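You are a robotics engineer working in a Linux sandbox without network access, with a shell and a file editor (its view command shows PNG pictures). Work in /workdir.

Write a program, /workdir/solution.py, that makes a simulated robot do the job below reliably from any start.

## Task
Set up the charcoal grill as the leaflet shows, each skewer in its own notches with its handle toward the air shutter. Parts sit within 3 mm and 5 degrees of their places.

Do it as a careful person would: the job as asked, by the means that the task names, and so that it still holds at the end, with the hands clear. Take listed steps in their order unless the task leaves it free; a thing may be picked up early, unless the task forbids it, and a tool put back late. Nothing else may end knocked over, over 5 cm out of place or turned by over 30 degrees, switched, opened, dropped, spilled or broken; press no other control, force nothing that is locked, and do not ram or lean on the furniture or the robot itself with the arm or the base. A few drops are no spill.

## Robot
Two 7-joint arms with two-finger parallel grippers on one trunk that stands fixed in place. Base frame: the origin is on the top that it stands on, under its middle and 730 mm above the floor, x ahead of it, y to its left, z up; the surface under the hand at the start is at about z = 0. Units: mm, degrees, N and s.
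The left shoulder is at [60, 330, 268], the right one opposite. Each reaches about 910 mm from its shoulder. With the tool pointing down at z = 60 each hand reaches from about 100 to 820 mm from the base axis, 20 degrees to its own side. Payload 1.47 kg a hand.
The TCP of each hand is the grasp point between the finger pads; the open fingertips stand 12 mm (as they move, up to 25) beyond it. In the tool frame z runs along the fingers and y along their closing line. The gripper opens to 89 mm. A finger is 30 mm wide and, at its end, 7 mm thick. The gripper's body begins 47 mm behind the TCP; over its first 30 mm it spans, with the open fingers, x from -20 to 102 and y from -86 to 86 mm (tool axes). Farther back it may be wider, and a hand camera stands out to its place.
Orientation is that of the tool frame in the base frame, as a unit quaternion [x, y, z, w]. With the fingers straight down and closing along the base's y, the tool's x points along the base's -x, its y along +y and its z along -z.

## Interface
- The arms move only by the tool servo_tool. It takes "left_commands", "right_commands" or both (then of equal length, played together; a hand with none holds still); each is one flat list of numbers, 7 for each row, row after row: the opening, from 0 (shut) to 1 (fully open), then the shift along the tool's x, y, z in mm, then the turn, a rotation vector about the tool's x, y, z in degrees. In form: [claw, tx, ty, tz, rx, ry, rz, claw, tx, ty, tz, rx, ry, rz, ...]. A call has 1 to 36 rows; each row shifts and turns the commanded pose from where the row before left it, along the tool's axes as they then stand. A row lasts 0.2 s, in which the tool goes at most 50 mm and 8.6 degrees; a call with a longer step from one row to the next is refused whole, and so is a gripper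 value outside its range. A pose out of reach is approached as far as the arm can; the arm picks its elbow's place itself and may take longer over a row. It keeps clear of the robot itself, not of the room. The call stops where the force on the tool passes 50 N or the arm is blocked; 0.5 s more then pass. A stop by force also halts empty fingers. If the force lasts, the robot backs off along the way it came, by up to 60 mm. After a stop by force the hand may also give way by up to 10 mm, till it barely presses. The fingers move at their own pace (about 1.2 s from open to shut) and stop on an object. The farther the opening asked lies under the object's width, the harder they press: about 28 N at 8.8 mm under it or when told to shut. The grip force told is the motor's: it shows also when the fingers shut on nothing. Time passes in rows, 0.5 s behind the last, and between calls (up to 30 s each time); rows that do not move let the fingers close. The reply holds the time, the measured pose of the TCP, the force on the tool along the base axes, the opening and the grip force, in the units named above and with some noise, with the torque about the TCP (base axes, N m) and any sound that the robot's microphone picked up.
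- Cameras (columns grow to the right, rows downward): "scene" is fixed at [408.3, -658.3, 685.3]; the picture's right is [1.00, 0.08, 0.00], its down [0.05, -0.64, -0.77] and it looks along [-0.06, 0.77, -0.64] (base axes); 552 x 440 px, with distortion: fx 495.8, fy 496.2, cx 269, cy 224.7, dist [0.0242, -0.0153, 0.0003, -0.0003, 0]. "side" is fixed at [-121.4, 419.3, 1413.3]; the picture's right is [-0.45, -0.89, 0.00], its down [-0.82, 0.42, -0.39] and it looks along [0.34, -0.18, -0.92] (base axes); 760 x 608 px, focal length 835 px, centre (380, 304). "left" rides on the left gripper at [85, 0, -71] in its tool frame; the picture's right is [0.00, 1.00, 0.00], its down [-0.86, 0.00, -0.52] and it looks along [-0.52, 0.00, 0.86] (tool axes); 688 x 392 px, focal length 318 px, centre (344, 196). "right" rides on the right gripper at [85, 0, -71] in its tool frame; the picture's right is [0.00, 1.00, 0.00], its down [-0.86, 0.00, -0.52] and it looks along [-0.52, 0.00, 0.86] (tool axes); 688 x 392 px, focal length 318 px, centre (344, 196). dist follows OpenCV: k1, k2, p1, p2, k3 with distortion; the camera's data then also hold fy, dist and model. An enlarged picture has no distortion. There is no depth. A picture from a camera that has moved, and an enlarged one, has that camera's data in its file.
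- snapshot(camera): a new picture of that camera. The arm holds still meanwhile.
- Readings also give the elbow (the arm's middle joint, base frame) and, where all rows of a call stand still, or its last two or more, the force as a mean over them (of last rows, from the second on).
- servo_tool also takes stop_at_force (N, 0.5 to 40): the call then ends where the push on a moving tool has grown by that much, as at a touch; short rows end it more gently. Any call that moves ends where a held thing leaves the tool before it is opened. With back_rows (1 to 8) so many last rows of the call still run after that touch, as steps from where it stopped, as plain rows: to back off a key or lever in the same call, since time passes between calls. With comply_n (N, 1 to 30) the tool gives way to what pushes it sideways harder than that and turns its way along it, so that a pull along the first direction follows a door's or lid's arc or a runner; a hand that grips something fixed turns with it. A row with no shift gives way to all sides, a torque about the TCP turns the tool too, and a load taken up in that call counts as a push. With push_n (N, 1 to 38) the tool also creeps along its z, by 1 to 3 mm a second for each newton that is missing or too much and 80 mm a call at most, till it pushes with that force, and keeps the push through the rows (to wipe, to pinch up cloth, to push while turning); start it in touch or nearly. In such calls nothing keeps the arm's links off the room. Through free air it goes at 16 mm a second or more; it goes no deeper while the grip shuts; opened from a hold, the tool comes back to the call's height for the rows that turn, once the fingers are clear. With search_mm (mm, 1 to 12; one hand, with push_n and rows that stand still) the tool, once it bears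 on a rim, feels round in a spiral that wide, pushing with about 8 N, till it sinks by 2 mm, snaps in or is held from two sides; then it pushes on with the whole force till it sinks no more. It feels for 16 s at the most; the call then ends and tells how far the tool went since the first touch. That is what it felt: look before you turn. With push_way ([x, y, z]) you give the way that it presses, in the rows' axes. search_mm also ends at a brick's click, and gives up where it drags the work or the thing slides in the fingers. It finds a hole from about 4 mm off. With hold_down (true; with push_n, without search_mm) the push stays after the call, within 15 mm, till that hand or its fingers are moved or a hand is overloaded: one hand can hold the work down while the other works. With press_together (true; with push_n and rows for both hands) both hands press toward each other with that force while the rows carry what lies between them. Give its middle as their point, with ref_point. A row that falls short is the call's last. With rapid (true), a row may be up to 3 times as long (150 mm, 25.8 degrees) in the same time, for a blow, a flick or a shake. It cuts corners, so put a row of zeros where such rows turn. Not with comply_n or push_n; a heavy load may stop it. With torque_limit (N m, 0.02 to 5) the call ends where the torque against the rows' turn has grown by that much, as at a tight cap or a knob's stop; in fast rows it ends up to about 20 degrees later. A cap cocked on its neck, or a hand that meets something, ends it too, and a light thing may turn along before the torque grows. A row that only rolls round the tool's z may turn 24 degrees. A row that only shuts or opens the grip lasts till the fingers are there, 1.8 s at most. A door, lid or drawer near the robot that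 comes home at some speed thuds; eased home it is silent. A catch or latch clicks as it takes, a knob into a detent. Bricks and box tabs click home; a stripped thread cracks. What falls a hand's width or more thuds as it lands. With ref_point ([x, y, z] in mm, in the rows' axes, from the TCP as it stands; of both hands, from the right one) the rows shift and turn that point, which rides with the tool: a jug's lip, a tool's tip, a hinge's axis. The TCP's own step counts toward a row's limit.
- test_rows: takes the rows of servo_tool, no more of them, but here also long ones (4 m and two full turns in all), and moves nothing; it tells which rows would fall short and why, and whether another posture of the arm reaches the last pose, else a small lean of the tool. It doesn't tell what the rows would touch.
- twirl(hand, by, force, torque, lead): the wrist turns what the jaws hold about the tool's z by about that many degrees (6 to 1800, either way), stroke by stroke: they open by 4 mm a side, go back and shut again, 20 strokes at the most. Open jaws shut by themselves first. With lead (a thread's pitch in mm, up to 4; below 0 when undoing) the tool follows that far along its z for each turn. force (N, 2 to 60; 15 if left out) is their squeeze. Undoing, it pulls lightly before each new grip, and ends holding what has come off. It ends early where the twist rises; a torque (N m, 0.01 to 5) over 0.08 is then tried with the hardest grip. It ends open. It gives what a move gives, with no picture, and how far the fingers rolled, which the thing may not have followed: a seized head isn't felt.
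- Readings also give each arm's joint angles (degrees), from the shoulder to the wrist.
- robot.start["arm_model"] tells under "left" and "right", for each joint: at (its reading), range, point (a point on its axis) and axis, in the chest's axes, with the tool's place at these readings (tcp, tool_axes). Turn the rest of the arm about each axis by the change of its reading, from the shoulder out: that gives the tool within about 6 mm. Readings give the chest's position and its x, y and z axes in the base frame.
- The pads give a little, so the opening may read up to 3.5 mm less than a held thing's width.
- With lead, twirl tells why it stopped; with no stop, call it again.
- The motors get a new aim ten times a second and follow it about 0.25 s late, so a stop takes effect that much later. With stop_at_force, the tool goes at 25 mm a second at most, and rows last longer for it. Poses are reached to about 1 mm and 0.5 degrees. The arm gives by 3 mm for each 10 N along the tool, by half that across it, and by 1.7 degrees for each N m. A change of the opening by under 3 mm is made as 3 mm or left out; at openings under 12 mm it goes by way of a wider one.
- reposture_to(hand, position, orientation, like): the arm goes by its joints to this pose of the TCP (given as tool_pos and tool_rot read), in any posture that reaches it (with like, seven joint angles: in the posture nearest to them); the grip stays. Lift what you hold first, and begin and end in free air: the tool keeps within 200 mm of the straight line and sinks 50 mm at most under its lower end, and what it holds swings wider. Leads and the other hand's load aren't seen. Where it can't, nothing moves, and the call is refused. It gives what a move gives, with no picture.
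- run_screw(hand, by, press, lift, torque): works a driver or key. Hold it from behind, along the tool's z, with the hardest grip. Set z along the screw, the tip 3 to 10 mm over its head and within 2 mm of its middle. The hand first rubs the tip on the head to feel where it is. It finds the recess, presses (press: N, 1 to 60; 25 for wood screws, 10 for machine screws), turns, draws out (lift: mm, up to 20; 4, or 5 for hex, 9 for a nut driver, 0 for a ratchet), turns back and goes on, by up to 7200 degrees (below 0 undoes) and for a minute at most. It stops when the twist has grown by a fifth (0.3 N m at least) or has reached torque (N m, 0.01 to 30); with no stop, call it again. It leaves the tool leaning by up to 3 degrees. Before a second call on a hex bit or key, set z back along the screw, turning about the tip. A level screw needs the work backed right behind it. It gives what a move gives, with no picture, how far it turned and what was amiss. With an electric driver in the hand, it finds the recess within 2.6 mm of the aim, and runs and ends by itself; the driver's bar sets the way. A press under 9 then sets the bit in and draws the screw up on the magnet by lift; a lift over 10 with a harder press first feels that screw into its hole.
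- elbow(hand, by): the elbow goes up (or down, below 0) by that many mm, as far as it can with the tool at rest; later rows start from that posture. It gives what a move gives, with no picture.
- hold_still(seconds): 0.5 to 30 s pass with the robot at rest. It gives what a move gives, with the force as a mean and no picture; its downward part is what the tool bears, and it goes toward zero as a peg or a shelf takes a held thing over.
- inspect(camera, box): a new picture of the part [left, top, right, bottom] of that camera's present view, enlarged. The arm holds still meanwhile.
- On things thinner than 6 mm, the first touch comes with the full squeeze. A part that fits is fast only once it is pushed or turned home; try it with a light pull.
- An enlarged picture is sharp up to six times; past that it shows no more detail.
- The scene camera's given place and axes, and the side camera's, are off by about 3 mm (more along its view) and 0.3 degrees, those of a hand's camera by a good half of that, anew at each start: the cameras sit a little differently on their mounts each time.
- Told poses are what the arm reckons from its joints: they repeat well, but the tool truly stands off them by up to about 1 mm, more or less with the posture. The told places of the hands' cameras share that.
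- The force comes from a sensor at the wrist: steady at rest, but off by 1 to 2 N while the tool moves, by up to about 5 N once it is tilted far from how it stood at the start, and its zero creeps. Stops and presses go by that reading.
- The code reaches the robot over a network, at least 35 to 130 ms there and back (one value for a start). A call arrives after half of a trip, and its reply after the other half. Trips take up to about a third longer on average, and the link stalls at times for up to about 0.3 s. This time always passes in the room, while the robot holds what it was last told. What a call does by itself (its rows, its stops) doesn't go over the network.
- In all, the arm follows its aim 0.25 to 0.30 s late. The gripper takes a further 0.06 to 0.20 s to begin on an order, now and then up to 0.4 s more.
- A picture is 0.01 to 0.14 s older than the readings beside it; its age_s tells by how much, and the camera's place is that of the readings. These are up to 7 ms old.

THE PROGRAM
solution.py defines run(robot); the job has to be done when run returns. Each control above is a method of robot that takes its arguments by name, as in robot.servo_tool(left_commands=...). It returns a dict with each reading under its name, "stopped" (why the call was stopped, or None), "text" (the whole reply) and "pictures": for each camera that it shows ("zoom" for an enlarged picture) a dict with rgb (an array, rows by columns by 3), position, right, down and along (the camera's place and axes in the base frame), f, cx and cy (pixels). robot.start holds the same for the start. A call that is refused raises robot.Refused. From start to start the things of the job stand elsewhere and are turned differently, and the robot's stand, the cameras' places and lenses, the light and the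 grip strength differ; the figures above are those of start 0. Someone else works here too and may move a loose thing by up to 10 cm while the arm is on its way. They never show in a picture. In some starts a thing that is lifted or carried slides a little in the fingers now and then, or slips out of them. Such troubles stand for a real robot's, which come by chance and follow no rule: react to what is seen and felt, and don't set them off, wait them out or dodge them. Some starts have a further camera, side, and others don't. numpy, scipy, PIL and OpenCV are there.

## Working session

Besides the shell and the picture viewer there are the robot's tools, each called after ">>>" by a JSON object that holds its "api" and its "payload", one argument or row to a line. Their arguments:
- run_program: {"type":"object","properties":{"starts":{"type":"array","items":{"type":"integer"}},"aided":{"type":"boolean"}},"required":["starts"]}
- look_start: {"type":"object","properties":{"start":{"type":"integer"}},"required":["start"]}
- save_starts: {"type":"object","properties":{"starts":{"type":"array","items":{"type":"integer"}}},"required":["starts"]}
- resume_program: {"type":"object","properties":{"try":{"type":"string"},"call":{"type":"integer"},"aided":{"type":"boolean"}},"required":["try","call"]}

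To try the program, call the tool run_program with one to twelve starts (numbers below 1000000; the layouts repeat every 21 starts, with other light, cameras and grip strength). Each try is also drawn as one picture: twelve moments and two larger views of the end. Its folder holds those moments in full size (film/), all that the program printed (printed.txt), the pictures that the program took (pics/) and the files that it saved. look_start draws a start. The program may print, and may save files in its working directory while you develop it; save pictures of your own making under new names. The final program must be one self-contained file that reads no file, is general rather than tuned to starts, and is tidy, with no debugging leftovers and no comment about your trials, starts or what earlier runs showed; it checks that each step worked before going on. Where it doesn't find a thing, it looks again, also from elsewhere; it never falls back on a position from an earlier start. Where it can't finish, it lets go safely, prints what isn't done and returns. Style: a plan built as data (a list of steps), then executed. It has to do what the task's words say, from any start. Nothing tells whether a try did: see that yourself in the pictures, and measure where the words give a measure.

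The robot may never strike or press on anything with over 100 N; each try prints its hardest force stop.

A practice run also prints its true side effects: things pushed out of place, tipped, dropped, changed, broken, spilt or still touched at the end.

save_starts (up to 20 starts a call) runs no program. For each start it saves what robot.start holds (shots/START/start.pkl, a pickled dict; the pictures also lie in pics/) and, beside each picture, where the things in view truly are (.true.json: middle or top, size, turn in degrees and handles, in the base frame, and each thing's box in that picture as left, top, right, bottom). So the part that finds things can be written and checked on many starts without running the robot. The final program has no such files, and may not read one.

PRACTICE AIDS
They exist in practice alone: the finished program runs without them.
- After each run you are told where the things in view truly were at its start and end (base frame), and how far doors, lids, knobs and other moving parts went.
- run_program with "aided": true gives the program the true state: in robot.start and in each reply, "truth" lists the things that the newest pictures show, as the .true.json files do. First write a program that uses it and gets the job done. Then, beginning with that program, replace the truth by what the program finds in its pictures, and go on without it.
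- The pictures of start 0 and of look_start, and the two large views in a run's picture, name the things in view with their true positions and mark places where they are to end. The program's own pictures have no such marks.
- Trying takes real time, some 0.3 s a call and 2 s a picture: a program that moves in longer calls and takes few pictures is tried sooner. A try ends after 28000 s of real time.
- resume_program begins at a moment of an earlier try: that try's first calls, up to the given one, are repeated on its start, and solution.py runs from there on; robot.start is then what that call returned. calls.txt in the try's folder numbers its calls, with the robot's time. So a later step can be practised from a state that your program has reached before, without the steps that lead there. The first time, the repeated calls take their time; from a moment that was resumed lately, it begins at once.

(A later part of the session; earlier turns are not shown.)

```bash
cd /workdir; cat src/h_job.py
```

```text
# ---------------------------------------------------------------- the job

@dataclass(eq=False)
class Step:
    name: str
    kind: Kind
    place: np.ndarray       # in the grill's frame
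    entry: float            # how high above its place the part first comes near the grill
    drop: float = 0.0       # how far it slides down its guides by itself
    snug: bool = False      # it goes into a slot, which may have to be felt for
    aside: float = 0.0      # how far in front of its place it comes down, to pass the top of the wall
    lead: float = 0.0       # how far its foot leans toward that wall, which then guides it into the slot

    def admits(self, place, T):
        """Whether the part at T counts as in its place; one in a slot does anywhere within the slot's play."""
        error, points = offset(place, T), self.kind.shape.points
        if self.snug:
            return norm(apply(T, points) - apply(place, points), axis=1).max() < 6
        return norm(error[:3]) < 2.4 and norm(error[3:]) < 4


SCENE = [('grill', GRILL, None), ('leaflet', LEAFLET, None), ('rail holder', HOLDER, None), ('shutter stand', STAND, None),
         ('plate', PLATE, None), ('grate', GRATE, None), ('pepper skewer', PEPPER, PLATE), ('chicken skewer', CHICKEN, PLATE),
         ('meatball skewer', MEATBALL, PLATE), ('rail', RAIL, HOLDER), ('rail', RAIL, HOLDER),
         ('charcoal stick', CHARCOAL, PLATE), ('charcoal stick', CHARCOAL, PLATE), ('air shutter', SHUTTER, PLATE)]

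PLAN = [
    Step('air shutter into its guides', SHUTTER, pose((0, -70, 14)), entry=48, drop=29, snug=True, aside=7, lead=2),
    Step('grate onto the ledges', GRATE, pose((0, 0, 66)), entry=46.2, snug=True),
    Step('first charcoal stick onto the grate', CHARCOAL, pose((-61.2, 0, 85), z=90), entry=6),
    Step('second charcoal stick onto the grate', CHARCOAL, pose((61.2, 0, 85), z=90), entry=6),
    Step('back rail into its brackets', RAIL, pose((0, 58.5, 112.2)), entry=10.4, snug=True),
    Step('front rail into its brackets', RAIL, pose((0, -58.5, 112.2)), entry=10.4, snug=True),
    Step('chicken skewer into the left notches', CHICKEN, pose((-65, 0, 130)), entry=8),
    Step('pepper skewer into the middle notches', PEPPER, pose((0, 0, 130)), entry=8),
    Step('meatball skewer into the right notches', MEATBALL, pose((65, 0, 130)), entry=8),
]
CARRY = 160         # the height at which a part's lowest point travels
TRIES = 12          # for each step
GUARD = 8           # N; a way down through free air ends at this push


def approach(tool, by):
    """The pose so far back from a grasp, on the steepest way that keeps the thing between the fingers."""
    return pose(by * unit(Z - tool[2, 1] * tool[:3, 1])) @ tool


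def from_above(T, grasps):
    """A cost that rules out the grasps which do not come from above on a thing in this pose."""
    return np.array([0 if (T @ grasp.tool)[2, 2] < -0.3 else np.inf for grasp in grasps])


def touches(thing, ways):
    """Grasps that only set the shut fingers on top of a thing, closing along each of the ways."""
    points = apply(thing.pose, surface_points(thing.kind.shape.boxes, 3))
    top = np.r_[thing.middle[:2], points[np.argsort(norm((points - thing.middle)[:, :2], axis=1))[:20], 2].max()]
    return when_lying(thing.pose, [touch for way in ways for aside in (0, 4.5, -4.5)
                                   for touch in grasps(top + aside * way, [way], 0, abs(aside) / 3)])


def shoves(thing, way):
    """Grasps that set the shut fingers just behind a thing, to push it along a way; best with the camera in front."""
    points, across = apply(thing.pose, surface_points(thing.kind.shape.boxes, 3)), np.cross(Z, way)
    points = points[np.abs((points - thing.middle) @ across) < 8]
    rear = points[points @ way < (points @ way).min() + 5]
    tips = np.r_[(rear.mean(0) - 22 * way)[:2], max(rear[:, 2].min(), 0) + 5]
    return when_lying(thing.pose, [shove for closing, cost in ((-across, 0), (across, 2))
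                                   for shove in grasps(tips, [closing], 0, cost, (0, 15, -15, 30, -30), (0,), tips[2], deep=True)])


def lift(kind, T):
    """How far a thing is raised from a pose before it travels."""
    return max(CARRY - apply(T, kind.shape.points)[:, 2].min(), 90)


class Job:
    def __init__(self, robot):
        self.body = Body(robot)
        self.eyes = Eyes(self.body)
        self.things = self.body.things
        self.parts = {}                 # the part that each step has put into the grill
        self.setbacks = Counter()       # of the hands and the grasps, in the present step

    @property
    def grill(self):
        return self.things[0]

    def places(self, step):
        """The poses in which a step's part may be let go."""
        return [raised(self.grill.pose @ step.place @ twin, step.drop) for twin in step.kind.twins]

    # -- choosing

    def costs(self, hand, thing, poses, grasps):
        """How awkward each grasp is (inf: impossible) on the thing in each of the poses, and on the way up from them."""
        body, other = self.body, self.body.other(hand)
        tools = np.array([T @ grasp.tool for T in poses for grasp in grasps])
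        holding = np.array([hand.opening if hand.load else grasp.opening for grasp in grasps] * len(poses))
        joints, costs = hand.arm.solve(tools)
        for share, openings in ((0, holding), (0.5, holding), (1, np.full(len(tools), FULL_OPENING))):
            for opening in np.unique(openings[costs < np.inf]):
                rows = np.flatnonzero((costs < np.inf) & (openings == opening))
                joints[rows], strains = hand.arm.solve(raised(tools[rows], share * lift(thing.kind, poses[0])), joints[rows])
                gaps = body.gaps(hand, joints[rows], opening, body.parking(other), [thing]).T
                tight = np.where((gaps > [0.5, 0, 28]).all(1), ((np.maximum([6, 0, 70] - gaps, 0) / [3, 1, 15]) ** 2).sum(1), np.inf)
                costs[rows] = np.maximum(costs[rows], strains + tight)
        habits = [grasp.cost / 2 + self.setbacks[hand] + self.setbacks[grasp] for grasp in grasps]
        return costs.reshape(len(poses), len(grasps)) + habits

    def pick_costs(self, thing, T):
        """For both hands, how awkward each grasp is on the thing lying in a pose."""
        grasps = thing.kind.grasps
        return np.array([self.costs(hand, thing, [T], grasps)[0] for hand in self.body.hands]) + from_above(T, grasps)

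    def put_costs(self, hand, thing, step, grasps):
        """How awkward it is to bring a thing to its place once the hand holds it by each of the grasps."""
        costs = self.costs(hand, thing, self.places(step), grasps).min(0)
        for i, grasp in enumerate(grasps):
            if grasp.successors:
                costs[i] = min(self.put_costs(self.body.other(hand), thing, step, grasp.successors).min(), ASIDE / 2)
        return costs

    def choose(self, thing, step):
        """The hand and the grasp for a thing, and spots to lay it on first if it cannot go straight to its place.

        None if it gives no hold."""
        hands, grasps = self.body.hands, thing.kind.grasps

        def cheapest(costs):
            h, g = np.unravel_index(costs.argmin(), costs.shape)
            return hands[h], grasps[g]

        picks = self.pick_costs(thing, thing.pose)
        if picks.min() == np.inf:
            return None
        puts = np.array([self.put_costs(hand, thing, step, grasps) for hand in hands])
        if puts.min() == np.inf:
            raise Trouble(f'no hand can get at the place for the {thing.name}')
        direct = picks + puts
        note('choose', thing.name, cheapest(direct)[0].name, direct.min(0).argmin(), 0, 'cost', direct.min().round(1), 'pick', picks.min(1).round(1), 'put', puts.min(1).round(1))  #D
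        if direct.min() < min(picks.min() + (puts + from_above(thing.pose, grasps)).min() + 5, ASIDE):
            return *cheapest(direct), []
        free = self.free_spots(thing, cheapest(picks)[1])
        puts += from_above(free[0], grasps)
        useful = np.unique(np.r_[np.argsort(picks.min(0))[:3], np.argsort(puts.min(0))[:3]])
        for spots in np.array_split(free, 4):
            there = np.array([self.costs(hand, thing, spots, [grasps[i] for i in useful]) for hand in hands])
            bring, fetch = there + picks[:, None, useful], (there + puts[:, None, useful]).min((0, 2))
            both = bring + np.where(fetch < direct.min() - 4, fetch, np.inf)[:, None]
            if both.min() < 2 * (picks.min() + puts.min()) + 8:
                h, s, g = np.unravel_index(both.argmin(), both.shape)
                note('stage', hands[h].name, useful[g], spots[s][:3, 3], both.min())  #D
                return hands[h], grasps[useful[g]], [spots[s]]
        return (*cheapest(direct), []) if direct.min() < np.inf else (*cheapest(picks), free)

    def room(self, thing, poses):
        """How far a thing would be from everything but the table in each of the poses."""
        obstacles = [*solids(self.eyes.others(thing)), *self.body.walls, TRUNK, *(hand.arm.column for hand in self.body.hands)]
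        return clearance(obstacles, apply(np.array(poses), thing.kind.shape.faces[:80]), enough=70.0)

    def choose_slide(self, thing):
        """The hand, the touch and the shift that best bring a thing to where it gives a hold. Pushing it is surer than drawing it."""
        ways, random = [pose(z=heading(thing.pose[:, 0]) + turn)[:3, 0] for turn in range(0, 360, 30)], self.eyes.random
        on_top, doubt, options = touches(thing, ways), random.uniform(25, 45), []
        moves = [(length * way, on_top, doubt) for way in ways for length in (25, 50)]
        moves += [(length * way, shoves(thing, way), 0) for way in ways[::3] for length in (25, 50, 100)]
        for shift, holds, cost in moves:
            room = self.room(thing, [pose(share * shift + 2 * Z) @ thing.pose for share in np.linspace(0, 1, 8)])
            if room.min() > min(room[0], 1) - 0.5 and self.eyes.on_table(thing.middle + shift):
                cost += min(self.pick_costs(thing, pose(shift) @ thing.pose).min(), 2 * ASIDE)
                options.append((room[-1] / 5 - cost + random.uniform(0, 5), shift, holds))
        for _, shift, holds in ranked(options):
            poses = [pose(share * shift) @ thing.pose for share in (0, 0.5, 1)]
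            costs = np.array([self.costs(hand, thing, poses, holds).sum(0) for hand in self.body.hands])
            if costs.min() < np.inf:
                h, g = np.unravel_index(costs.argmin(), costs.shape)
                note('push' if holds[g].deep else 'drag', shift, self.body.hands[h].name, g, costs.min(), len(options))  #D
                return self.body.hands[h], holds[g], shift
        raise Trouble(f'no hand can get at the {thing.name}')

    def free_spots(self, thing, grasp):
        """Poses in which the thing could be let go on the table, those with the most room about them first.

        If the grasp suits none of its sides, it is set down as it hangs."""
        eyes, side = self.eyes, min(thing.kind.sides, key=lambda side: (side @ grasp.tool)[2, 2])
        if (side @ grasp.tool)[2, 2] > -0.75:
            side = thing.kind.grounded(DOWN @ inv(grasp.tool))
        grid = [(x, y, 0) for x in range(180, 620, 40) for y in np.arange(eyes.low[1] + 130, eyes.high[1] - 130, 40)]
        spots = np.array([pose(at, z=yaw) @ side for at in grid for yaw in range(0, 360, 30)])
        room = self.room(thing, spots)
        merit = room - np.abs(spots[:, 1, 3]) / 8 - np.abs(spots[:, 0, 3] - 400) / 8 + np.random.default_rng(0).uniform(0, 30, len(room))
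        return spots[room > 20][np.argsort(-merit[room > 20])][:240]

    def easiest(self, hand, poses):
        """Which of the poses the hand can best bring its load to."""
        costs = self.costs(hand, hand.load, poses, [hand.grasp])[:, 0] + [norm(offset(hand.load.pose, T)) / 180 for T in poses]
        if costs.min() == np.inf:
            raise Trouble(f'the {hand.name} hand cannot bring the {hand.load.name} there')
        return poses[costs.argmin()]

    # -- handling

    def hover(self, hand, tool, height):
        """Travels to a height above a pose of the tool, in the posture that leads straight down to it."""
        above = raised(tool, height)
        self.body.park(self.body.other(hand))
        self.body.travel(hand, above, hand.arm.solve(above, hand.arm.solve(tool)[0])[0][0])

    def close_in(self, hand, thing, grasp):
        """Brings the fingers to just above a grasp, measuring the thing on the way. Returns the tool's pose for that grasp."""
        body, eyes, planned = self.body, self.eyes, thing.pose
        self.hover(hand, thing.pose @ grasp.tool, lift(thing.kind, thing.pose))
        eyes.review([eyes.picture(hand)])
        note('from above', offset(planned, thing.pose))  #D
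        if norm(offset(planned, thing.pose)[:3]) > 6 or self.costs(hand, thing, [thing.pose], [grasp])[0, 0] == np.inf:
            raise Trouble(f'the {thing.name} or something beside it has been moved')
        body.set_fingers(hand, grasp.opening)
        body.move(hand, approach(thing.pose @ grasp.tool, 45), 5, stop_at_force=GUARD)
        T, sureness, _ = eyes.check(thing, [eyes.picture(hand)], 1.5)
        note('before grasp', offset(thing.pose, T), sureness)  #D
        if sureness > FAINT and norm(T[:3, 3] - thing.pose[:3, 3]) < 6:
            thing.pose = T
        elif grasp.width:
            raise Trouble(f'the {thing.name} has been moved')
        body.adjust(hand, approach(thing.pose @ grasp.tool, 40))
        return thing.pose @ grasp.tool

    def descend(self, hand, thing, grasp):
        """Brings the fingers round a thing, or beside it."""
        tool = self.close_in(hand, thing, grasp)
        if self.body.follow(hand, [tool], 4, stop_at_force=5):
            if hand.tool[2, 3] > tool[2, 3] + 3:
                raise Trouble(f'the fingers met something beside the {thing.name}')
        elif grasp.deep:
            self.body.follow(hand, [raised(tool, -7)], 1.2, stop_at_force=2.5)
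        note('at grasp', offset(tool, hand.tool), hand.force)  #D

    def pick(self, hand, thing, grasp):
        self.descend(hand, thing, grasp)
        self.take(hand, thing, grasp)
        self.body.move(hand, raised(hand.tool, 45), 5 if grasp.soft else 8)
        self.see_load(hand, self.eyes.picture(hand))
        self.rise(hand)

    def slide(self, thing):
        """Shifts a thing a little way with the shut fingers: from behind, or pressed lightly on top of it."""
        hand, touch, shift = self.choose_slide(thing)
        body, thing.fallen = self.body, True
        if touch.deep:
            self.descend(hand, thing, touch)
            body.follow(hand, [raised(hand.tool, 1), pose(shift + 4.5 * unit(shift) + Z) @ hand.tool], 3, stop_at_force=9)
        elif body.follow(hand, [raised(self.close_in(hand, thing, touch), -7)], 1.5, stop_at_force=2.5):
            body.press(hand, pose(shift) @ hand.tool, 3)
< truncated lines 256-274 >
....name}')

    def see_load(self, hand, picture):
        """Measures how the thing sits in the fingers; they let it shift only in the plane of their pads.

        It has slid if it fits much better elsewhere. The shutter is not judged so: seen edge-on, it fits in many poses."""
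        thing, pads = hand.load, hand.tool @ pose((fingertip(hand.grasp.width) - 8) * Z)
        expected = hand.tool @ hand.taken

        def fitted(x, z, shift, turn):
            T = pads @ pose((x, 0, z)) @ inv(pads) @ expected
            return measure(thing.kind.shape, T, [picture], (shift, 0.3, shift, 0.3, turn, 0.3), self.eyes.others(thing), pads)

        T, sureness, _ = fitted(0, 0, 1.5, thing.kind.play)
        rival = 0 if thing.kind is SHUTTER else max(fitted(x, z, 5, 7.5)[1] for x in (0, 13, -13) for z in (0, 13))
        note('in hand', offset(inv(hand.taken), inv(T) @ hand.tool)[[0, 2, 4]], offset(hand.grasp.tool, inv(hand.taken))[[0, 2, 4]], sureness, rival, hand.force)  #D
        if rival > 1.6 * sureness + 0.03 or sureness < FAINT / 2:
            raise Trouble(f'the {thing.name} has slid in the fingers')
        if norm(offset(expected, T)[:3]) < 2.5:
            T = expected @ nudge(offset(expected, T) / 2)
        else:
            hand.taken = inv(hand.tool) @ T
        thing.pose, hand.grip = T, inv(hand.tool) @ T

    def hand_over(self, giver, step):
        """Passes the load to the other hand, in the air before the trunk. Returns that hand."""
        body, thing, taker, grasps = self.body, giver.load, self.body.other(giver), giver.grasp.successors
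        mine, theirs = giver.grasp.tool[:3], grasps[0].tool[:3]
        across, up = unit(mine[:, 2] - theirs[:, 2]) * taker.side, unit(-mine[:, 2] - theirs[:, 2])
        between = inv(frame((mine[:, 3] + theirs[:, 3]) / 2, np.cross(across, up), across, up))
        spots = [pose((x, y, 300), x=roll, z=yaw) @ between for x in (320, 420) for y in (-60, 0, 60) for roll in (-20, 0, 20) for yaw in (-25, 0, 25)]
        costs = self.costs(giver, thing, spots, [giver.grasp]) + self.costs(taker, thing, spots, grasps)
        costs += np.minimum(self.put_costs(taker, thing, step, grasps), ASIDE)
        s, g = np.unravel_index(costs.argmin(), costs.shape)
        note('meeting', spots[s][:3, 3], heading(spots[s][:, 0]), g, costs.min())  #D
        body.travel(giver, spots[s] @ inv(giver.grip))
        body.travel(taker, thing.pose @ grasps[g].tool @ pose(-85 * Z))
        try:
            body.set_fingers(taker, grasps[g].opening + 8)
            for back in (40, 0):
                T, sureness, _ = measure(thing.kind.shape, thing.pose, [self.eyes.picture(taker)], (3, 2, 1.5, 1, 2, 1), (), thing.pose)
                note('to take', offset(thing.pose, T), sureness)  #D
                if sureness < FAINT:
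                    raise Trouble(f'the {thing.name} has slid in the fingers')
                giver.grip = inv(giver.tool) @ T
                body.move(taker, T @ grasps[g].tool @ pose(-back * Z), 4, stop_at_force=5)
            self.take(taker, thing, grasps[g])
        finally:
            leaver = giver if taker.load else taker
            leaver.load = None
            body.set_fingers(leaver, min(leaver.opening + 20, FULL_OPENING))
            body.follow(leaver, [leaver.tool @ pose(-90 * Z)], 10)
            body.set_fingers(leaver, FULL_OPENING)
        return taker

    def lower(self, hand, goal, step):
        """Lowers the load gently from just above its entry to the goal. Tells whether it got there."""
        body, entry = self.body, step.entry - step.drop + 3
        tool = goal @ inv(hand.grip)
        body.move(hand, raised(tool, entry), 5, stop_at_force=GUARD)
        body.adjust(hand, raised(tool, entry))
        note('entry', offset(raised(goal, entry), hand.load.pose), hand.force, hand.moment)  #D
        if step.lead:
            return self.into_guides(hand, goal @ pose(step.lead * Y, x=math.degrees(step.lead / hand.grasp.tool[2, 3])), entry)
        for feeling in (False, False, True, True) if step.snug else (False, False):
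            if feeling:
                body.feel_down(hand)
            else:
                body.follow(hand, [raised(tool, -1.5)], 1.2, stop_at_force=4)
            error = offset(goal, hand.load.pose)
            note('felt' if feeling else 'lowered', error, hand.force, hand.moment)  #D
            if error[2] < (2.5 if step.snug else 4):
                return norm(error[:2]) < 6 and abs(error[5]) < 2.3
        return False

    def into_guides(self, hand, goal, entry):
        """Leans the load's foot on the wall and lowers it to the goal; while it stands on the guides, it is drawn along their tops.

        Tells whether it is then held from the side, as it is only between the guides."""
        body, across = self.body, goal[:3, 0]
        aim = tool = goal @ inv(hand.grip)
        body.follow(hand, [raised(tool, entry)], 1.2, stop_at_force=4)
        note('leant', offset(raised(goal, entry), hand.load.pose), hand.force, hand.moment)  #D
        for aside in (1, 2, 0.5, -1, -2, -3, -1.5, 0, 1.5, 3):
            body.follow(hand, [raised(aim, -1.5)], 1.2, stop_at_force=4)
            note('lowered', offset(goal, hand.load.pose), hand.force, hand.moment)  #D
            height = hand.tool[2, 3] - tool[2, 3]
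            if height < 2.5:
                return bool(body.follow(hand, [pose(4 * across) @ hand.tool], 0.4, stop_at_force=3))
            if height < entry - 6:
                aim = raised(hand.tool, -height)
            else:
                aim = pose(aside * across) @ tool
                body.press(hand, raised(aim, height), 0.4)
                note('drawn', offset(goal, hand.load.pose), hand.force, hand.moment)  #D
        return False

    def rise(self, hand):
        """Lifts the load straight up to where it can travel."""
        self.body.move(hand, raised(hand.tool, max(CARRY - apply(hand.load.pose, hand.load.kind.shape.points)[:, 2].min(), 0)), 10)

    def withdraw(self, hand):
        """Lets go and takes the hand straight up into free air."""
        hand.load = None
        if hand.opening > 1:
            self.body.set_fingers(hand, min(max(hand.opening + 12, hand.asked), FULL_OPENING))
        self.body.follow(hand, [raised(hand.tool, max(CARRY + 25 - hand.tool[2, 3], 45))], 10)
        self.body.set_fingers(hand, FULL_OPENING)

    def over_grill(self, hand, step, wary):
        """Brings the load over its place, measuring the grip and the grill. Returns the place; if wary, only if the grill shows there."""
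        place, pictures = inv(self.grill.pose) @ self.easiest(hand, self.places(step)), []

        def tool():
            return self.grill.pose @ pose(-step.aside * Y) @ place @ inv(hand.grip)

        self.hover(hand, tool(), lift(step.kind, place))
        for height in (None, step.entry - step.drop + 8):
            if height:
                self.body.move(hand, raised(tool(), height), 5, stop_at_force=GUARD)
            pictures.append(self.eyes.picture(hand))
            self.see_load(hand, pictures[-1])
            T, sureness, _ = self.eyes.check(self.grill, pictures, 1.5)
            note('grill', offset(self.grill.pose, T), sureness)  #D
            if sureness > FAINT:
                self.eyes.shift(self.grill, T)
            elif wary:
                return None
        return self.grill.pose @ place

    def insert(self, hand, step):
        thing = hand.load
        for first in (True, False):
            goal = self.over_grill(hand, step, wary=first)
            if goal is not None and self.lower(hand, goal, step):
                thing.pose, thing.seated, self.parts[step] = raised(goal, -step.drop), True, thing
                return self.withdraw(hand)
            self.rise(hand)
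            if first:
                self.eyes.locate(self.grill)
        raise Trouble(f'the {thing.name} does not go in')

    def lay_down(self, hand, spot):
        self.hover(hand, spot @ inv(hand.grip), lift(hand.load.kind, spot))
        self.eyes.review([self.eyes.picture(hand)])
        if clearance(solids(self.eyes.others(hand.load)), apply(spot, hand.load.kind.shape.points)[None])[0] < 8:
            raise Trouble(f'the spot for the {hand.load.name} is no longer free')
        tool = spot @ inv(hand.grip)
        if not self.body.follow(hand, [raised(tool, 25)], 5, stop_at_force=4):
            self.body.follow(hand, [raised(tool, -3)], 1.5, stop_at_force=4)
        note('laid', offset(spot, hand.load.pose))  #D
        hand.load.pose = spot
        self.withdraw(hand)

    def clear_hands(self):
        """Lays what the hands hold on a free spot, or as a last resort right below, and takes them up into free air."""
        for hand in self.body.hands:
            for skip in range(4):
                with suppress(Trouble):
                    if hand.load:
                        self.rise(hand)
                        self.lay_down(hand, self.easiest(hand, self.free_spots(hand.load, hand.grasp)[skip::4]))
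            with suppress(Trouble):
                if hand.load:
                    self.body.follow(hand, [raised(hand.tool, -hand.tool[2, 3])], 4, stop_at_force=5)
            with suppress(Trouble):
                if hand.asked < FULL_OPENING or hand.tool[2, 3] < CARRY:
                    self.withdraw(hand)

    # -- carrying out the plan

    def in_place(self, step, pictures, fresh):
        """Whether the pictures show a step's part in its place or surely out of it; None if they leave that open.

        A part that has only just been let go is out of its place also if they show the place without it."""
        thing = self.parts[step]
        shape, others = thing.kind.shape, self.eyes.others(thing)
        in_view = colour_match(shape, thing.pose, pictures, solids(others))[1] > 0.4
        T, sureness, _ = measure(shape, thing.pose, pictures, (2, 2, 2, 1, 1, 1), others)
        if sureness < FAINT and (fresh or in_view):
            sureness, T = self.eyes.sightings(replace(thing, fallen=True), pictures, 60)[0]
        note('PLACED' if fresh else '  still', step.name, offset(thing.pose, T), sureness, in_view)  #D
        if sureness > FAINT / 2 and step.admits(thing.pose, T):
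            return True
        return False if sureness > SURE or fresh and in_view else None

    def verify(self, step, fresh):
        """Looks at the part of a step, and again if in doubt; out of its place, it counts as not done. Returns the pictures."""
        eyes, thing, pictures = self.eyes, self.parts[step], []
        near = eyes.nearest_hand(thing.middle)
        for hand, distance in ((near, 280), (near, 230), (self.body.other(near), 280)):
            pictures += eyes.look(hand, thing.middle, distance, besides=pictures)
            T, sureness, _ = eyes.check(self.grill, pictures)
            if sureness > 1.3 * FAINT:
                eyes.shift(self.grill, T)
            else:
                eyes.locate(self.grill)
                pictures = eyes.look(near, thing.middle, distance)
            pictures = eyes.aligned(pictures, self.grill)
            if verdict := self.in_place(step, pictures, fresh):
                break
        if verdict is False:
            print(f'{step.name}: the {thing.name} is not in its place')
            del self.parts[step]
            thing.seated, thing.fallen = False, True
        return pictures

    def dropped_in(self, step, thing):
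        """Whether a part that was lost right over its place has come to lie in it. If so, the step counts as done."""
        eyes, place = self.eyes, self.grill.pose @ step.place
        middle = apply(place, thing.kind.shape.middle)
        if not thing.fallen or norm((middle - thing.middle)[:2]) > 25:
            return False
        pictures = eyes.aligned(eyes.look(eyes.nearest_hand(middle), middle, 280), self.grill)
        T, sureness, _ = measure(thing.kind.shape, place, pictures, (2, 2, 2, 1, 1, 1), eyes.others(thing))
        note('dropped in?', offset(place, T), sureness)  #D
        if sureness > SURE and step.admits(place, T):
            thing.pose, thing.seated, self.parts[step] = place, True, thing
        return thing.seated

    def attempt(self, step, wary):
        """One try at a step: its part is put in its place, or else laid out so that the next try can do that.

        A wary try takes only a very plain sight for the part, short of searching the whole table."""
        loose = [thing for thing in self.things if thing.kind is step.kind and not thing.seated]
        thing = min(loose, key=lambda thing: norm(thing.middle - self.grill.middle))
        if self.dropped_in(step, thing):
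            return self.review(step)
        self.eyes.locate(thing, 1.7 * SURE if wary else SURE)
        choice = self.choose(thing, step)
        if choice is None or self.setbacks[choice[1]] > 2:
            self.setbacks.clear()
            return self.slide(thing)
        hand, grasp, spots = choice
        try:
            self.pick(hand, thing, grasp)
            if len(spots):
                return self.lay_down(hand, self.easiest(hand, spots))
            self.insert(self.hand_over(hand, step) if grasp.successors else hand, step)
        except Trouble:
            self.setbacks.update([hand, grasp])
            thing.fallen = True
            raise
        self.review(step)

    def review(self, step):
        """Makes sure of a step that has just been done, and of the earlier ones."""
        pictures = self.verify(step, fresh=True)
        for earlier in [earlier for earlier in self.parts if earlier is not step and self.in_place(earlier, pictures, False) is False]:
            self.verify(earlier, fresh=False)

    def get_bearings(self):
        """Before the first part goes in, finds all the things and measures the grill from near by."""
        if not self.things:
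            self.eyes.survey(SCENE)
        if not self.parts:
            self.eyes.locate(self.grill)

    def carry_out(self, plan):
        tries, failures = Counter(), 0
        while (step := next((step for step in plan if step not in self.parts), None)) and tries[step] < TRIES:
            if not tries[step]:
                self.setbacks.clear()
            try:
                self.get_bearings()
                self.attempt(step, wary=failures % 3 == 2)
                tries[step], failures = tries[step] + 1, 0
            except Trouble as trouble:
                tries[step], failures = tries[step] + trouble.tries, failures + 1
                print(f'{step.name}: {trouble}')
                note('TROUBLE', trouble)  #D
                self.clear_hands()


def run(robot):
    job = Job(robot)
    try:
        job.carry_out(PLAN)
    except Exception as reason:
        print(f'Giving up: {reason}')
        note(traceback.format_exc())  #D
    job.clear_hands()
    missing = [step.name for step in PLAN if step not in job.parts]
    print('Not done: ' + '; '.join(missing) if missing else 'The grill is set up.')
```

```bash
cd /workdir; sed -n 252,278p src/h_job.py; cat src/d_vision.py
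```

```text
            self.descend(hand, thing, touch)
            body.follow(hand, [raised(hand.tool, 1), pose(shift + 4.5 * unit(shift) + Z) @ hand.tool], 3, stop_at_force=9)
        elif body.follow(hand, [raised(self.close_in(hand, thing, touch), -7)], 1.5, stop_at_force=2.5):
            body.press(hand, pose(shift) @ hand.tool, 3)
        else:
            raise Trouble(f'the fingers missed the {thing.name}')
        note('slid', offset(thing.pose @ touch.tool, hand.tool), hand.force)  #D
        thing.pose = pose((hand.tool - thing.pose @ touch.tool)[:3, 3] * [1, 1, 0]) @ thing.pose
        self.withdraw(hand)

    def take(self, hand, thing, grasp):
        """Shuts the fingers on a thing.

        Jaws that stall press hard, so a soft thing gets them anew, half a millimetre narrower each time, until they just hold it."""
        for asked in np.arange(grasp.width, grasp.width - 6, -0.5) if grasp.soft else [0]:
            if hand.asked < asked + 5:
                self.body.set_fingers(hand, asked + 6)
            self.body.set_fingers(hand, asked)
            if hand.pinches(grasp, self.body.mean_squeeze(hand)):
                hand.load, hand.grasp = thing, grasp
                hand.grip = hand.taken = inv(grasp.tool @ nudge(offset(thing.pose @ grasp.tool, hand.tool) * [1, 0, 1, 0, 1, 0]))
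                return
        raise Trouble(f'the fingers missed the {thing.name}')

    def see_load(self, hand, picture):
        """Measures how the thing sits in the fingers; they let it shift only in the plane of their pads.



# ---------------------------------------------------------------- pictures

class Picture:
    """A hand camera's picture, with the tool's pose and what of the gripper is in the way."""

    def __init__(self, shot, tool, opening, mount):
        rgb = shot['rgb'].astype(np.float32)
        self.tool, self.mount = tool, mount
        self.novelty = self.smoothness = np.ones(rgb.shape[:2], np.float32)     # in each pixel, how much an edge and coal count
        self.fingers = finger_boxes(opening) + [0, 0, 0, 2, 2, 2, 0]
        self.f, self.centre = shot['f'], np.array([shot['cx'], shot['cy']]) - 0.5
        self.size = np.array(rgb.shape[1::-1])
        tone = cv2.GaussianBlur(np.sqrt(255 * rgb), (0, 0), 0.7)
        self.tone = 2 * tone - tone.mean(-1, keepdims=True)
        logs = np.log(cv2.GaussianBlur(rgb, (0, 0), 0.7) + 4)
        self.colour = np.dstack([logs.mean(-1), logs[..., 0] - logs[..., 1], logs[..., 1] - logs[..., 2]])

    def balance(self, table):
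        """Makes the colours relative to the table's, whose brightness follows the camera's exposure."""
        self.colour -= table
        some = self.colour[::4, ::4].reshape(-1, 3)
        some = some[(np.abs(some) < [0.6, 0.035, 0.035]).all(1), 0]
        self.colour[..., 0] -= np.percentile(np.r_[some, np.zeros(500)], 60)

    @property
    def pose(self):
        return self.tool @ self.mount

    def pixels(self, points):
        """Where points of the base frame fall in the picture, and how far ahead of the camera they are."""
        local = apply(inv(self.pose), points)
        depth = np.maximum(local[..., 2], 1)
        return local[..., :2] / depth[..., None] * self.f + self.centre, depth

    def on_level(self, pixels, z):
        """The x and y at which the sight lines through the pixels reach a height."""
        rays = np.c_[(pixels - self.centre) / self.f, np.ones(len(pixels))] @ self.pose[:3, :3].T
        return self.pose[:2, 3] + rays[:, :2] * (z - self.pose[2, 3]) / np.minimum(rays[:, 2:], -0.01)

    @cached_property
    def edge_pixels(self):
        """The pixels on edges, with the edges' directions and strengths."""
        dx, dy = (cv2.Sobel(self.tone, -1, *order) / 4 for order in ((1, 0), (0, 1)))
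        xx, yy, xy = ((a * b).sum(-1) for a, b in ((dx, dx), (dy, dy), (dx, dy)))
        slope, turn = np.sqrt(xx + yy), np.arctan2(2 * xy, xx - yy) / 2
        pixels, normals = np.dstack(np.meshgrid(*map(np.arange, self.size))), np.dstack([np.cos(turn), np.sin(turn)])
        crest = (slope > 8) & (slope >= sample(slope, pixels + normals)) & (slope > sample(slope, pixels - normals))
        return pixels[crest], normals[crest][:, ::-1] * [1, -1], (slope[crest] - 5) / (slope[crest] + 15)

    def shows(self, points, kinds):
        """How well the points have the palette's colours."""
        pixels, depth = self.pixels(points)
        return likeness(sample(self.colour, pixels), kinds) * np.where((kinds == COAL) & (depth < 450), sample(self.smoothness, pixels), 1)

    def without(self, things):
        """A copy in which the edges of the things count little.

        A fallen stick lies along the ribs of the grate, so it is told from that by being smooth instead."""
        rest, blank = copy.copy(self), np.ones(self.novelty.shape, np.uint8)
        for thing in things:
            if thing.kind is GRATE and thing.seated:
                fine, coarse = (cv2.GaussianBlur(self.colour[..., 0], (0, 0), width) for width in (0.8, 2.2))
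                rest.smoothness = 1 / (1 + (cv2.erode(cv2.medianBlur(np.abs(fine - coarse), 5), None) / 0.04) ** 4)
            else:
                points, _, shows = thing.kind.shape.outline(apply(inv(thing.pose), self.pose[:3, 3]))
                points = apply(thing.pose, points[shows])
                columns, rows = np.rint(self.pixels(points[self.sees(points)])[0]).astype(int).T
                blank[rows, columns] = 0
        rest.novelty = np.clip(cv2.distanceTransform(blank, cv2.DIST_L2, 3) / 2 - 0.5, 0.3, 1)
        return rest

    def overlooks(self, point):
        """Whether a point is in the picture, near and seen steeply enough for judging what is there."""
        sight = self.pose[:3, 3] - point
        return self.sees(point[None])[0] and norm(sight) < 650 and sight[2] > 0.7 * norm(sight)

    def sees(self, points, screens=()):
        """Which of the points are in the picture, hidden neither by the fingers nor by the screens (poses and boxes)."""
        pixels, depth = self.pixels(points)
        seen = (depth > 25) & (pixels > 3).all(1) & (pixels < self.size - 4).all(1)
        for T, boxes in [(self.tool, self.fingers), *screens]:
            back = inv(T)
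            seen[seen] = ~hidden_by(boxes, apply(back, points[seen]), apply(back, self.pose[:3, 3]))
        return seen


def sample(image, pixels):
    pixels = pixels.astype(np.float32)
    return cv2.remap(image, pixels[..., 0], pixels[..., 1], cv2.INTER_LINEAR, borderMode=cv2.BORDER_REPLICATE)


class Traces:
    """What a picture shows across each visible edge sample of a shape, up to reach mm to either side."""

    def __init__(self, picture, shape, T, screens, reach, most=2000, across=None):
        eye = picture.pose[:3, 3]
        points, sides, shows = shape.outline(apply(inv(T), eye))
        points, sides, along = apply(T, points), sides @ T[:3, :3].T, shape.edges[:, 3:6] @ T[:3, :3].T
        shows &= np.abs((unit(points - eye) * along).sum(1)) < 0.97
        if across is not None:
            shows &= np.abs(along @ across) < 0.8
        shows[shows] = picture.sees(points[shows], screens)
        self.index = np.flatnonzero(shows)[::1 + shows.sum() // most]
        self.points, self.sides = points[self.index], sides[self.index]
        self.slack = 0.05 * shape.edges[self.index, 12]         # rounded outlines are less exact
        if len(self.index) == 0:
            return
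        pixels = picture.pixels(self.points)[0]
        tangents = unit(picture.pixels(self.points + 0.1 * along[self.index])[0] - pixels)
        normals = tangents[:, ::-1] * [1, -1]
        gain = ((picture.pixels(self.points + 0.1 * self.sides)[0] - pixels) * normals).sum(1) * 10
        normals *= np.sign(gain)[:, None]
        self.pixels, self.normals, self.step = pixels, normals, 0.5 / np.abs(gain)      # mm per half pixel
        self.half = int(reach / np.median(self.step)) + 4
        steps = np.arange(-self.half - 3, self.half + 4) / 2
        lines = pixels[:, None] + steps[:, None] * normals[:, None]
        back, middle, ahead = (sample(picture.tone, lines + shift * tangents[:, None]) for shift in (-1.5, 0, 1.5))
        tone, drift = (back + middle + ahead) / 3, (ahead - back) / 3
        slope, slant = norm(tone[:, 4:] - tone[:, :-4], axis=-1), norm(drift[:, 4:] + drift[:, 2:-2] + drift[:, :-4], axis=-1)
        before, here, after = slope[:, :-2], slope[:, 1:-1], slope[:, 2:]
        inside = likeness(sample(picture.colour, lines[:, :-6]), shape.colours[self.index, None])
        square = np.sqrt(np.maximum(here ** 2 - 0.8 * slant[:, 1:-1] ** 2, 0))      # an edge that runs another way does not count
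        strength = np.maximum(square - 3, 0) / (here + 10) * (0.3 + 0.7 * inside) * sample(picture.novelty, lines[:, 3:-3])
        self.peaks = np.where((here >= before) & (here > after), strength, 0)
        fine = (before - after) / (2 * np.minimum(before - 2 * here + after, -1e-6))
        self.offsets = (np.arange(-self.half, self.half + 1) + np.clip(fine, -0.5, 0.5)) * self.step[:, None]

    def rates(self, about):
        """How far each sample moves outward, in mm, for each mm and degree that the shape moves in the frame about."""
        sides = self.sides @ about[:3, :3]
        return np.c_[sides, np.radians(np.cross(apply(inv(about), self.points), sides))]

    def support(self, shifts, tolerance):
        """For each column of shifts (mm), the sum of the edge strengths found that near to the samples."""
        ramp = np.arange(self.peaks.shape[1]) * (self.step / (tolerance + 3 * self.step))[:, None]
        field = np.maximum(np.maximum.accumulate(self.peaks + ramp, 1) - ramp,
                           np.maximum.accumulate((self.peaks - ramp)[:, ::-1], 1)[:, ::-1] + ramp)
        columns = np.clip(shifts / self.step[:, None] + (self.half + 0.5), 0, 2 * self.half).astype(int)
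        return np.take_along_axis(field, columns, 1).sum(0)

    def nearest(self, tolerance):
        """For each sample, how far out the best edge near it lies, how strong that is, and its weight in a fit."""
        width = (tolerance + self.slack + 2 * self.step)[:, None]
        votes = self.peaks / (1 + (self.offsets / width) ** 2) ** 2
        rows, best = np.arange(len(votes)), votes.argmax(1)
        return self.offsets[rows, best], votes[rows, best], votes[rows, best] / (1 + (4 * self.step) ** 2)


def fit(shape, T, pictures, spread, screens=(), about=None):
    """Moves a shape from T onto its edges in the pictures. spread holds the likely error in the frame about.

    Returns the pose, the strength of its edges all round (0 to 1) and how many edge samples were in view."""
    about = pose(T[:3, 3]) if about is None else about
    spread, moved, random = np.array(spread, float), np.zeros(6), np.random.default_rng(0)
    levers = np.median(norm(np.cross(apply(inv(about) @ T, shape.edges[:, :3])[:, None], np.eye(3)), axis=-1), 0)
    doubt = max(*spread[:3], *np.radians(spread[3:]) * levers)

    def placed():
        return about @ nudge(moved) @ inv(about) @ T

    def traces(reach, most):
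        found = [Traces(p, shape, placed(), screens, reach, most) for p in pictures]
        return [t for t in found if len(t.index)]

    for scale in (1.0, 0.3) if doubt > 2.5 else (1.0,):
        found = traces(3 * doubt * scale, 60 + 400 // max(len(pictures), 1))
        count, best = sum(len(t.index) for t in found), np.zeros(6)
        for share in (scale, scale / 2, scale / 4) if count else ():
            tries = best + np.vstack([np.zeros(6), random.normal(size=(700, 6)) * spread * share])
            score = sum(t.support(t.rates(about) @ tries.T, doubt * share) for t in found) / count
            best = tries[np.argmax(score - 0.003 * (((moved + tries) / spread) ** 2).sum(1))]
        moved += best
    for tolerance in (1.0, 0.6, 0.4, 0.4):
        found = traces(2.0, 2000)
        if not found:
            return T, 0.0, 0
        rates = np.vstack([t.rates(about) for t in found])
        errors, votes, weights = np.hstack([t.nearest(tolerance) for t in found])
        normal = rates.T @ (weights[:, None] * rates) + np.diag(spread ** -2)
        moved += np.linalg.solve(normal, rates.T @ (weights * errors) - moved / spread ** 2)
    sectors = shape.sectors[np.concatenate([t.index for t in found])]
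    counts = np.bincount(sectors)
    strengths = np.bincount(sectors, votes) / np.maximum(counts, 1)
    return placed(), math.exp(np.average(np.log(strengths + 0.02), weights=counts / (counts + 8))), len(votes)


def slid(shape, T, pictures, screens, reach):
    """Slides a shape lengthwise, by up to reach mm, to where the edges across it fit best."""
    way = T[:3, np.ptp(shape.points, axis=0).argmax()]
    shifts = np.arange(-reach, reach + 0.1, 0.5)
    found = [Traces(p, shape, T, screens, reach, across=way) for p in pictures]
    score = sum(t.support(np.outer(t.sides @ way, shifts), 0.7) for t in found if len(t.index)) + 1e-3
    return pose(way * shifts[np.argmax(score * (1 - 0.1 * np.abs(shifts) / reach))]) @ T


def colour_match(shape, T, pictures, screens):
    """How well the shape's faces have their colours in the pictures (0 to 1), and the most of them that one shows.

    Those that look up count most, as the others lie in shade or mirror the table."""
    points, weights = apply(T, shape.faces), 0.2 + shape.facing(apply(inv(T), T[:3, 3] + 2000 * Z))
    total, weight, most = 0, 0.2, 0
    for picture in pictures:
        facing = shape.facing(apply(inv(T), picture.pose[:3, 3]))
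        seen = np.flatnonzero(facing)[picture.sees(points[facing], screens)]
        if len(seen):
            total += weights[seen] @ picture.shows(points[None, seen], shape.face_colours[seen])[0]
            weight += weights[seen].sum()
            most = max(most, len(seen) / facing.sum())
    return total / weight, most
```

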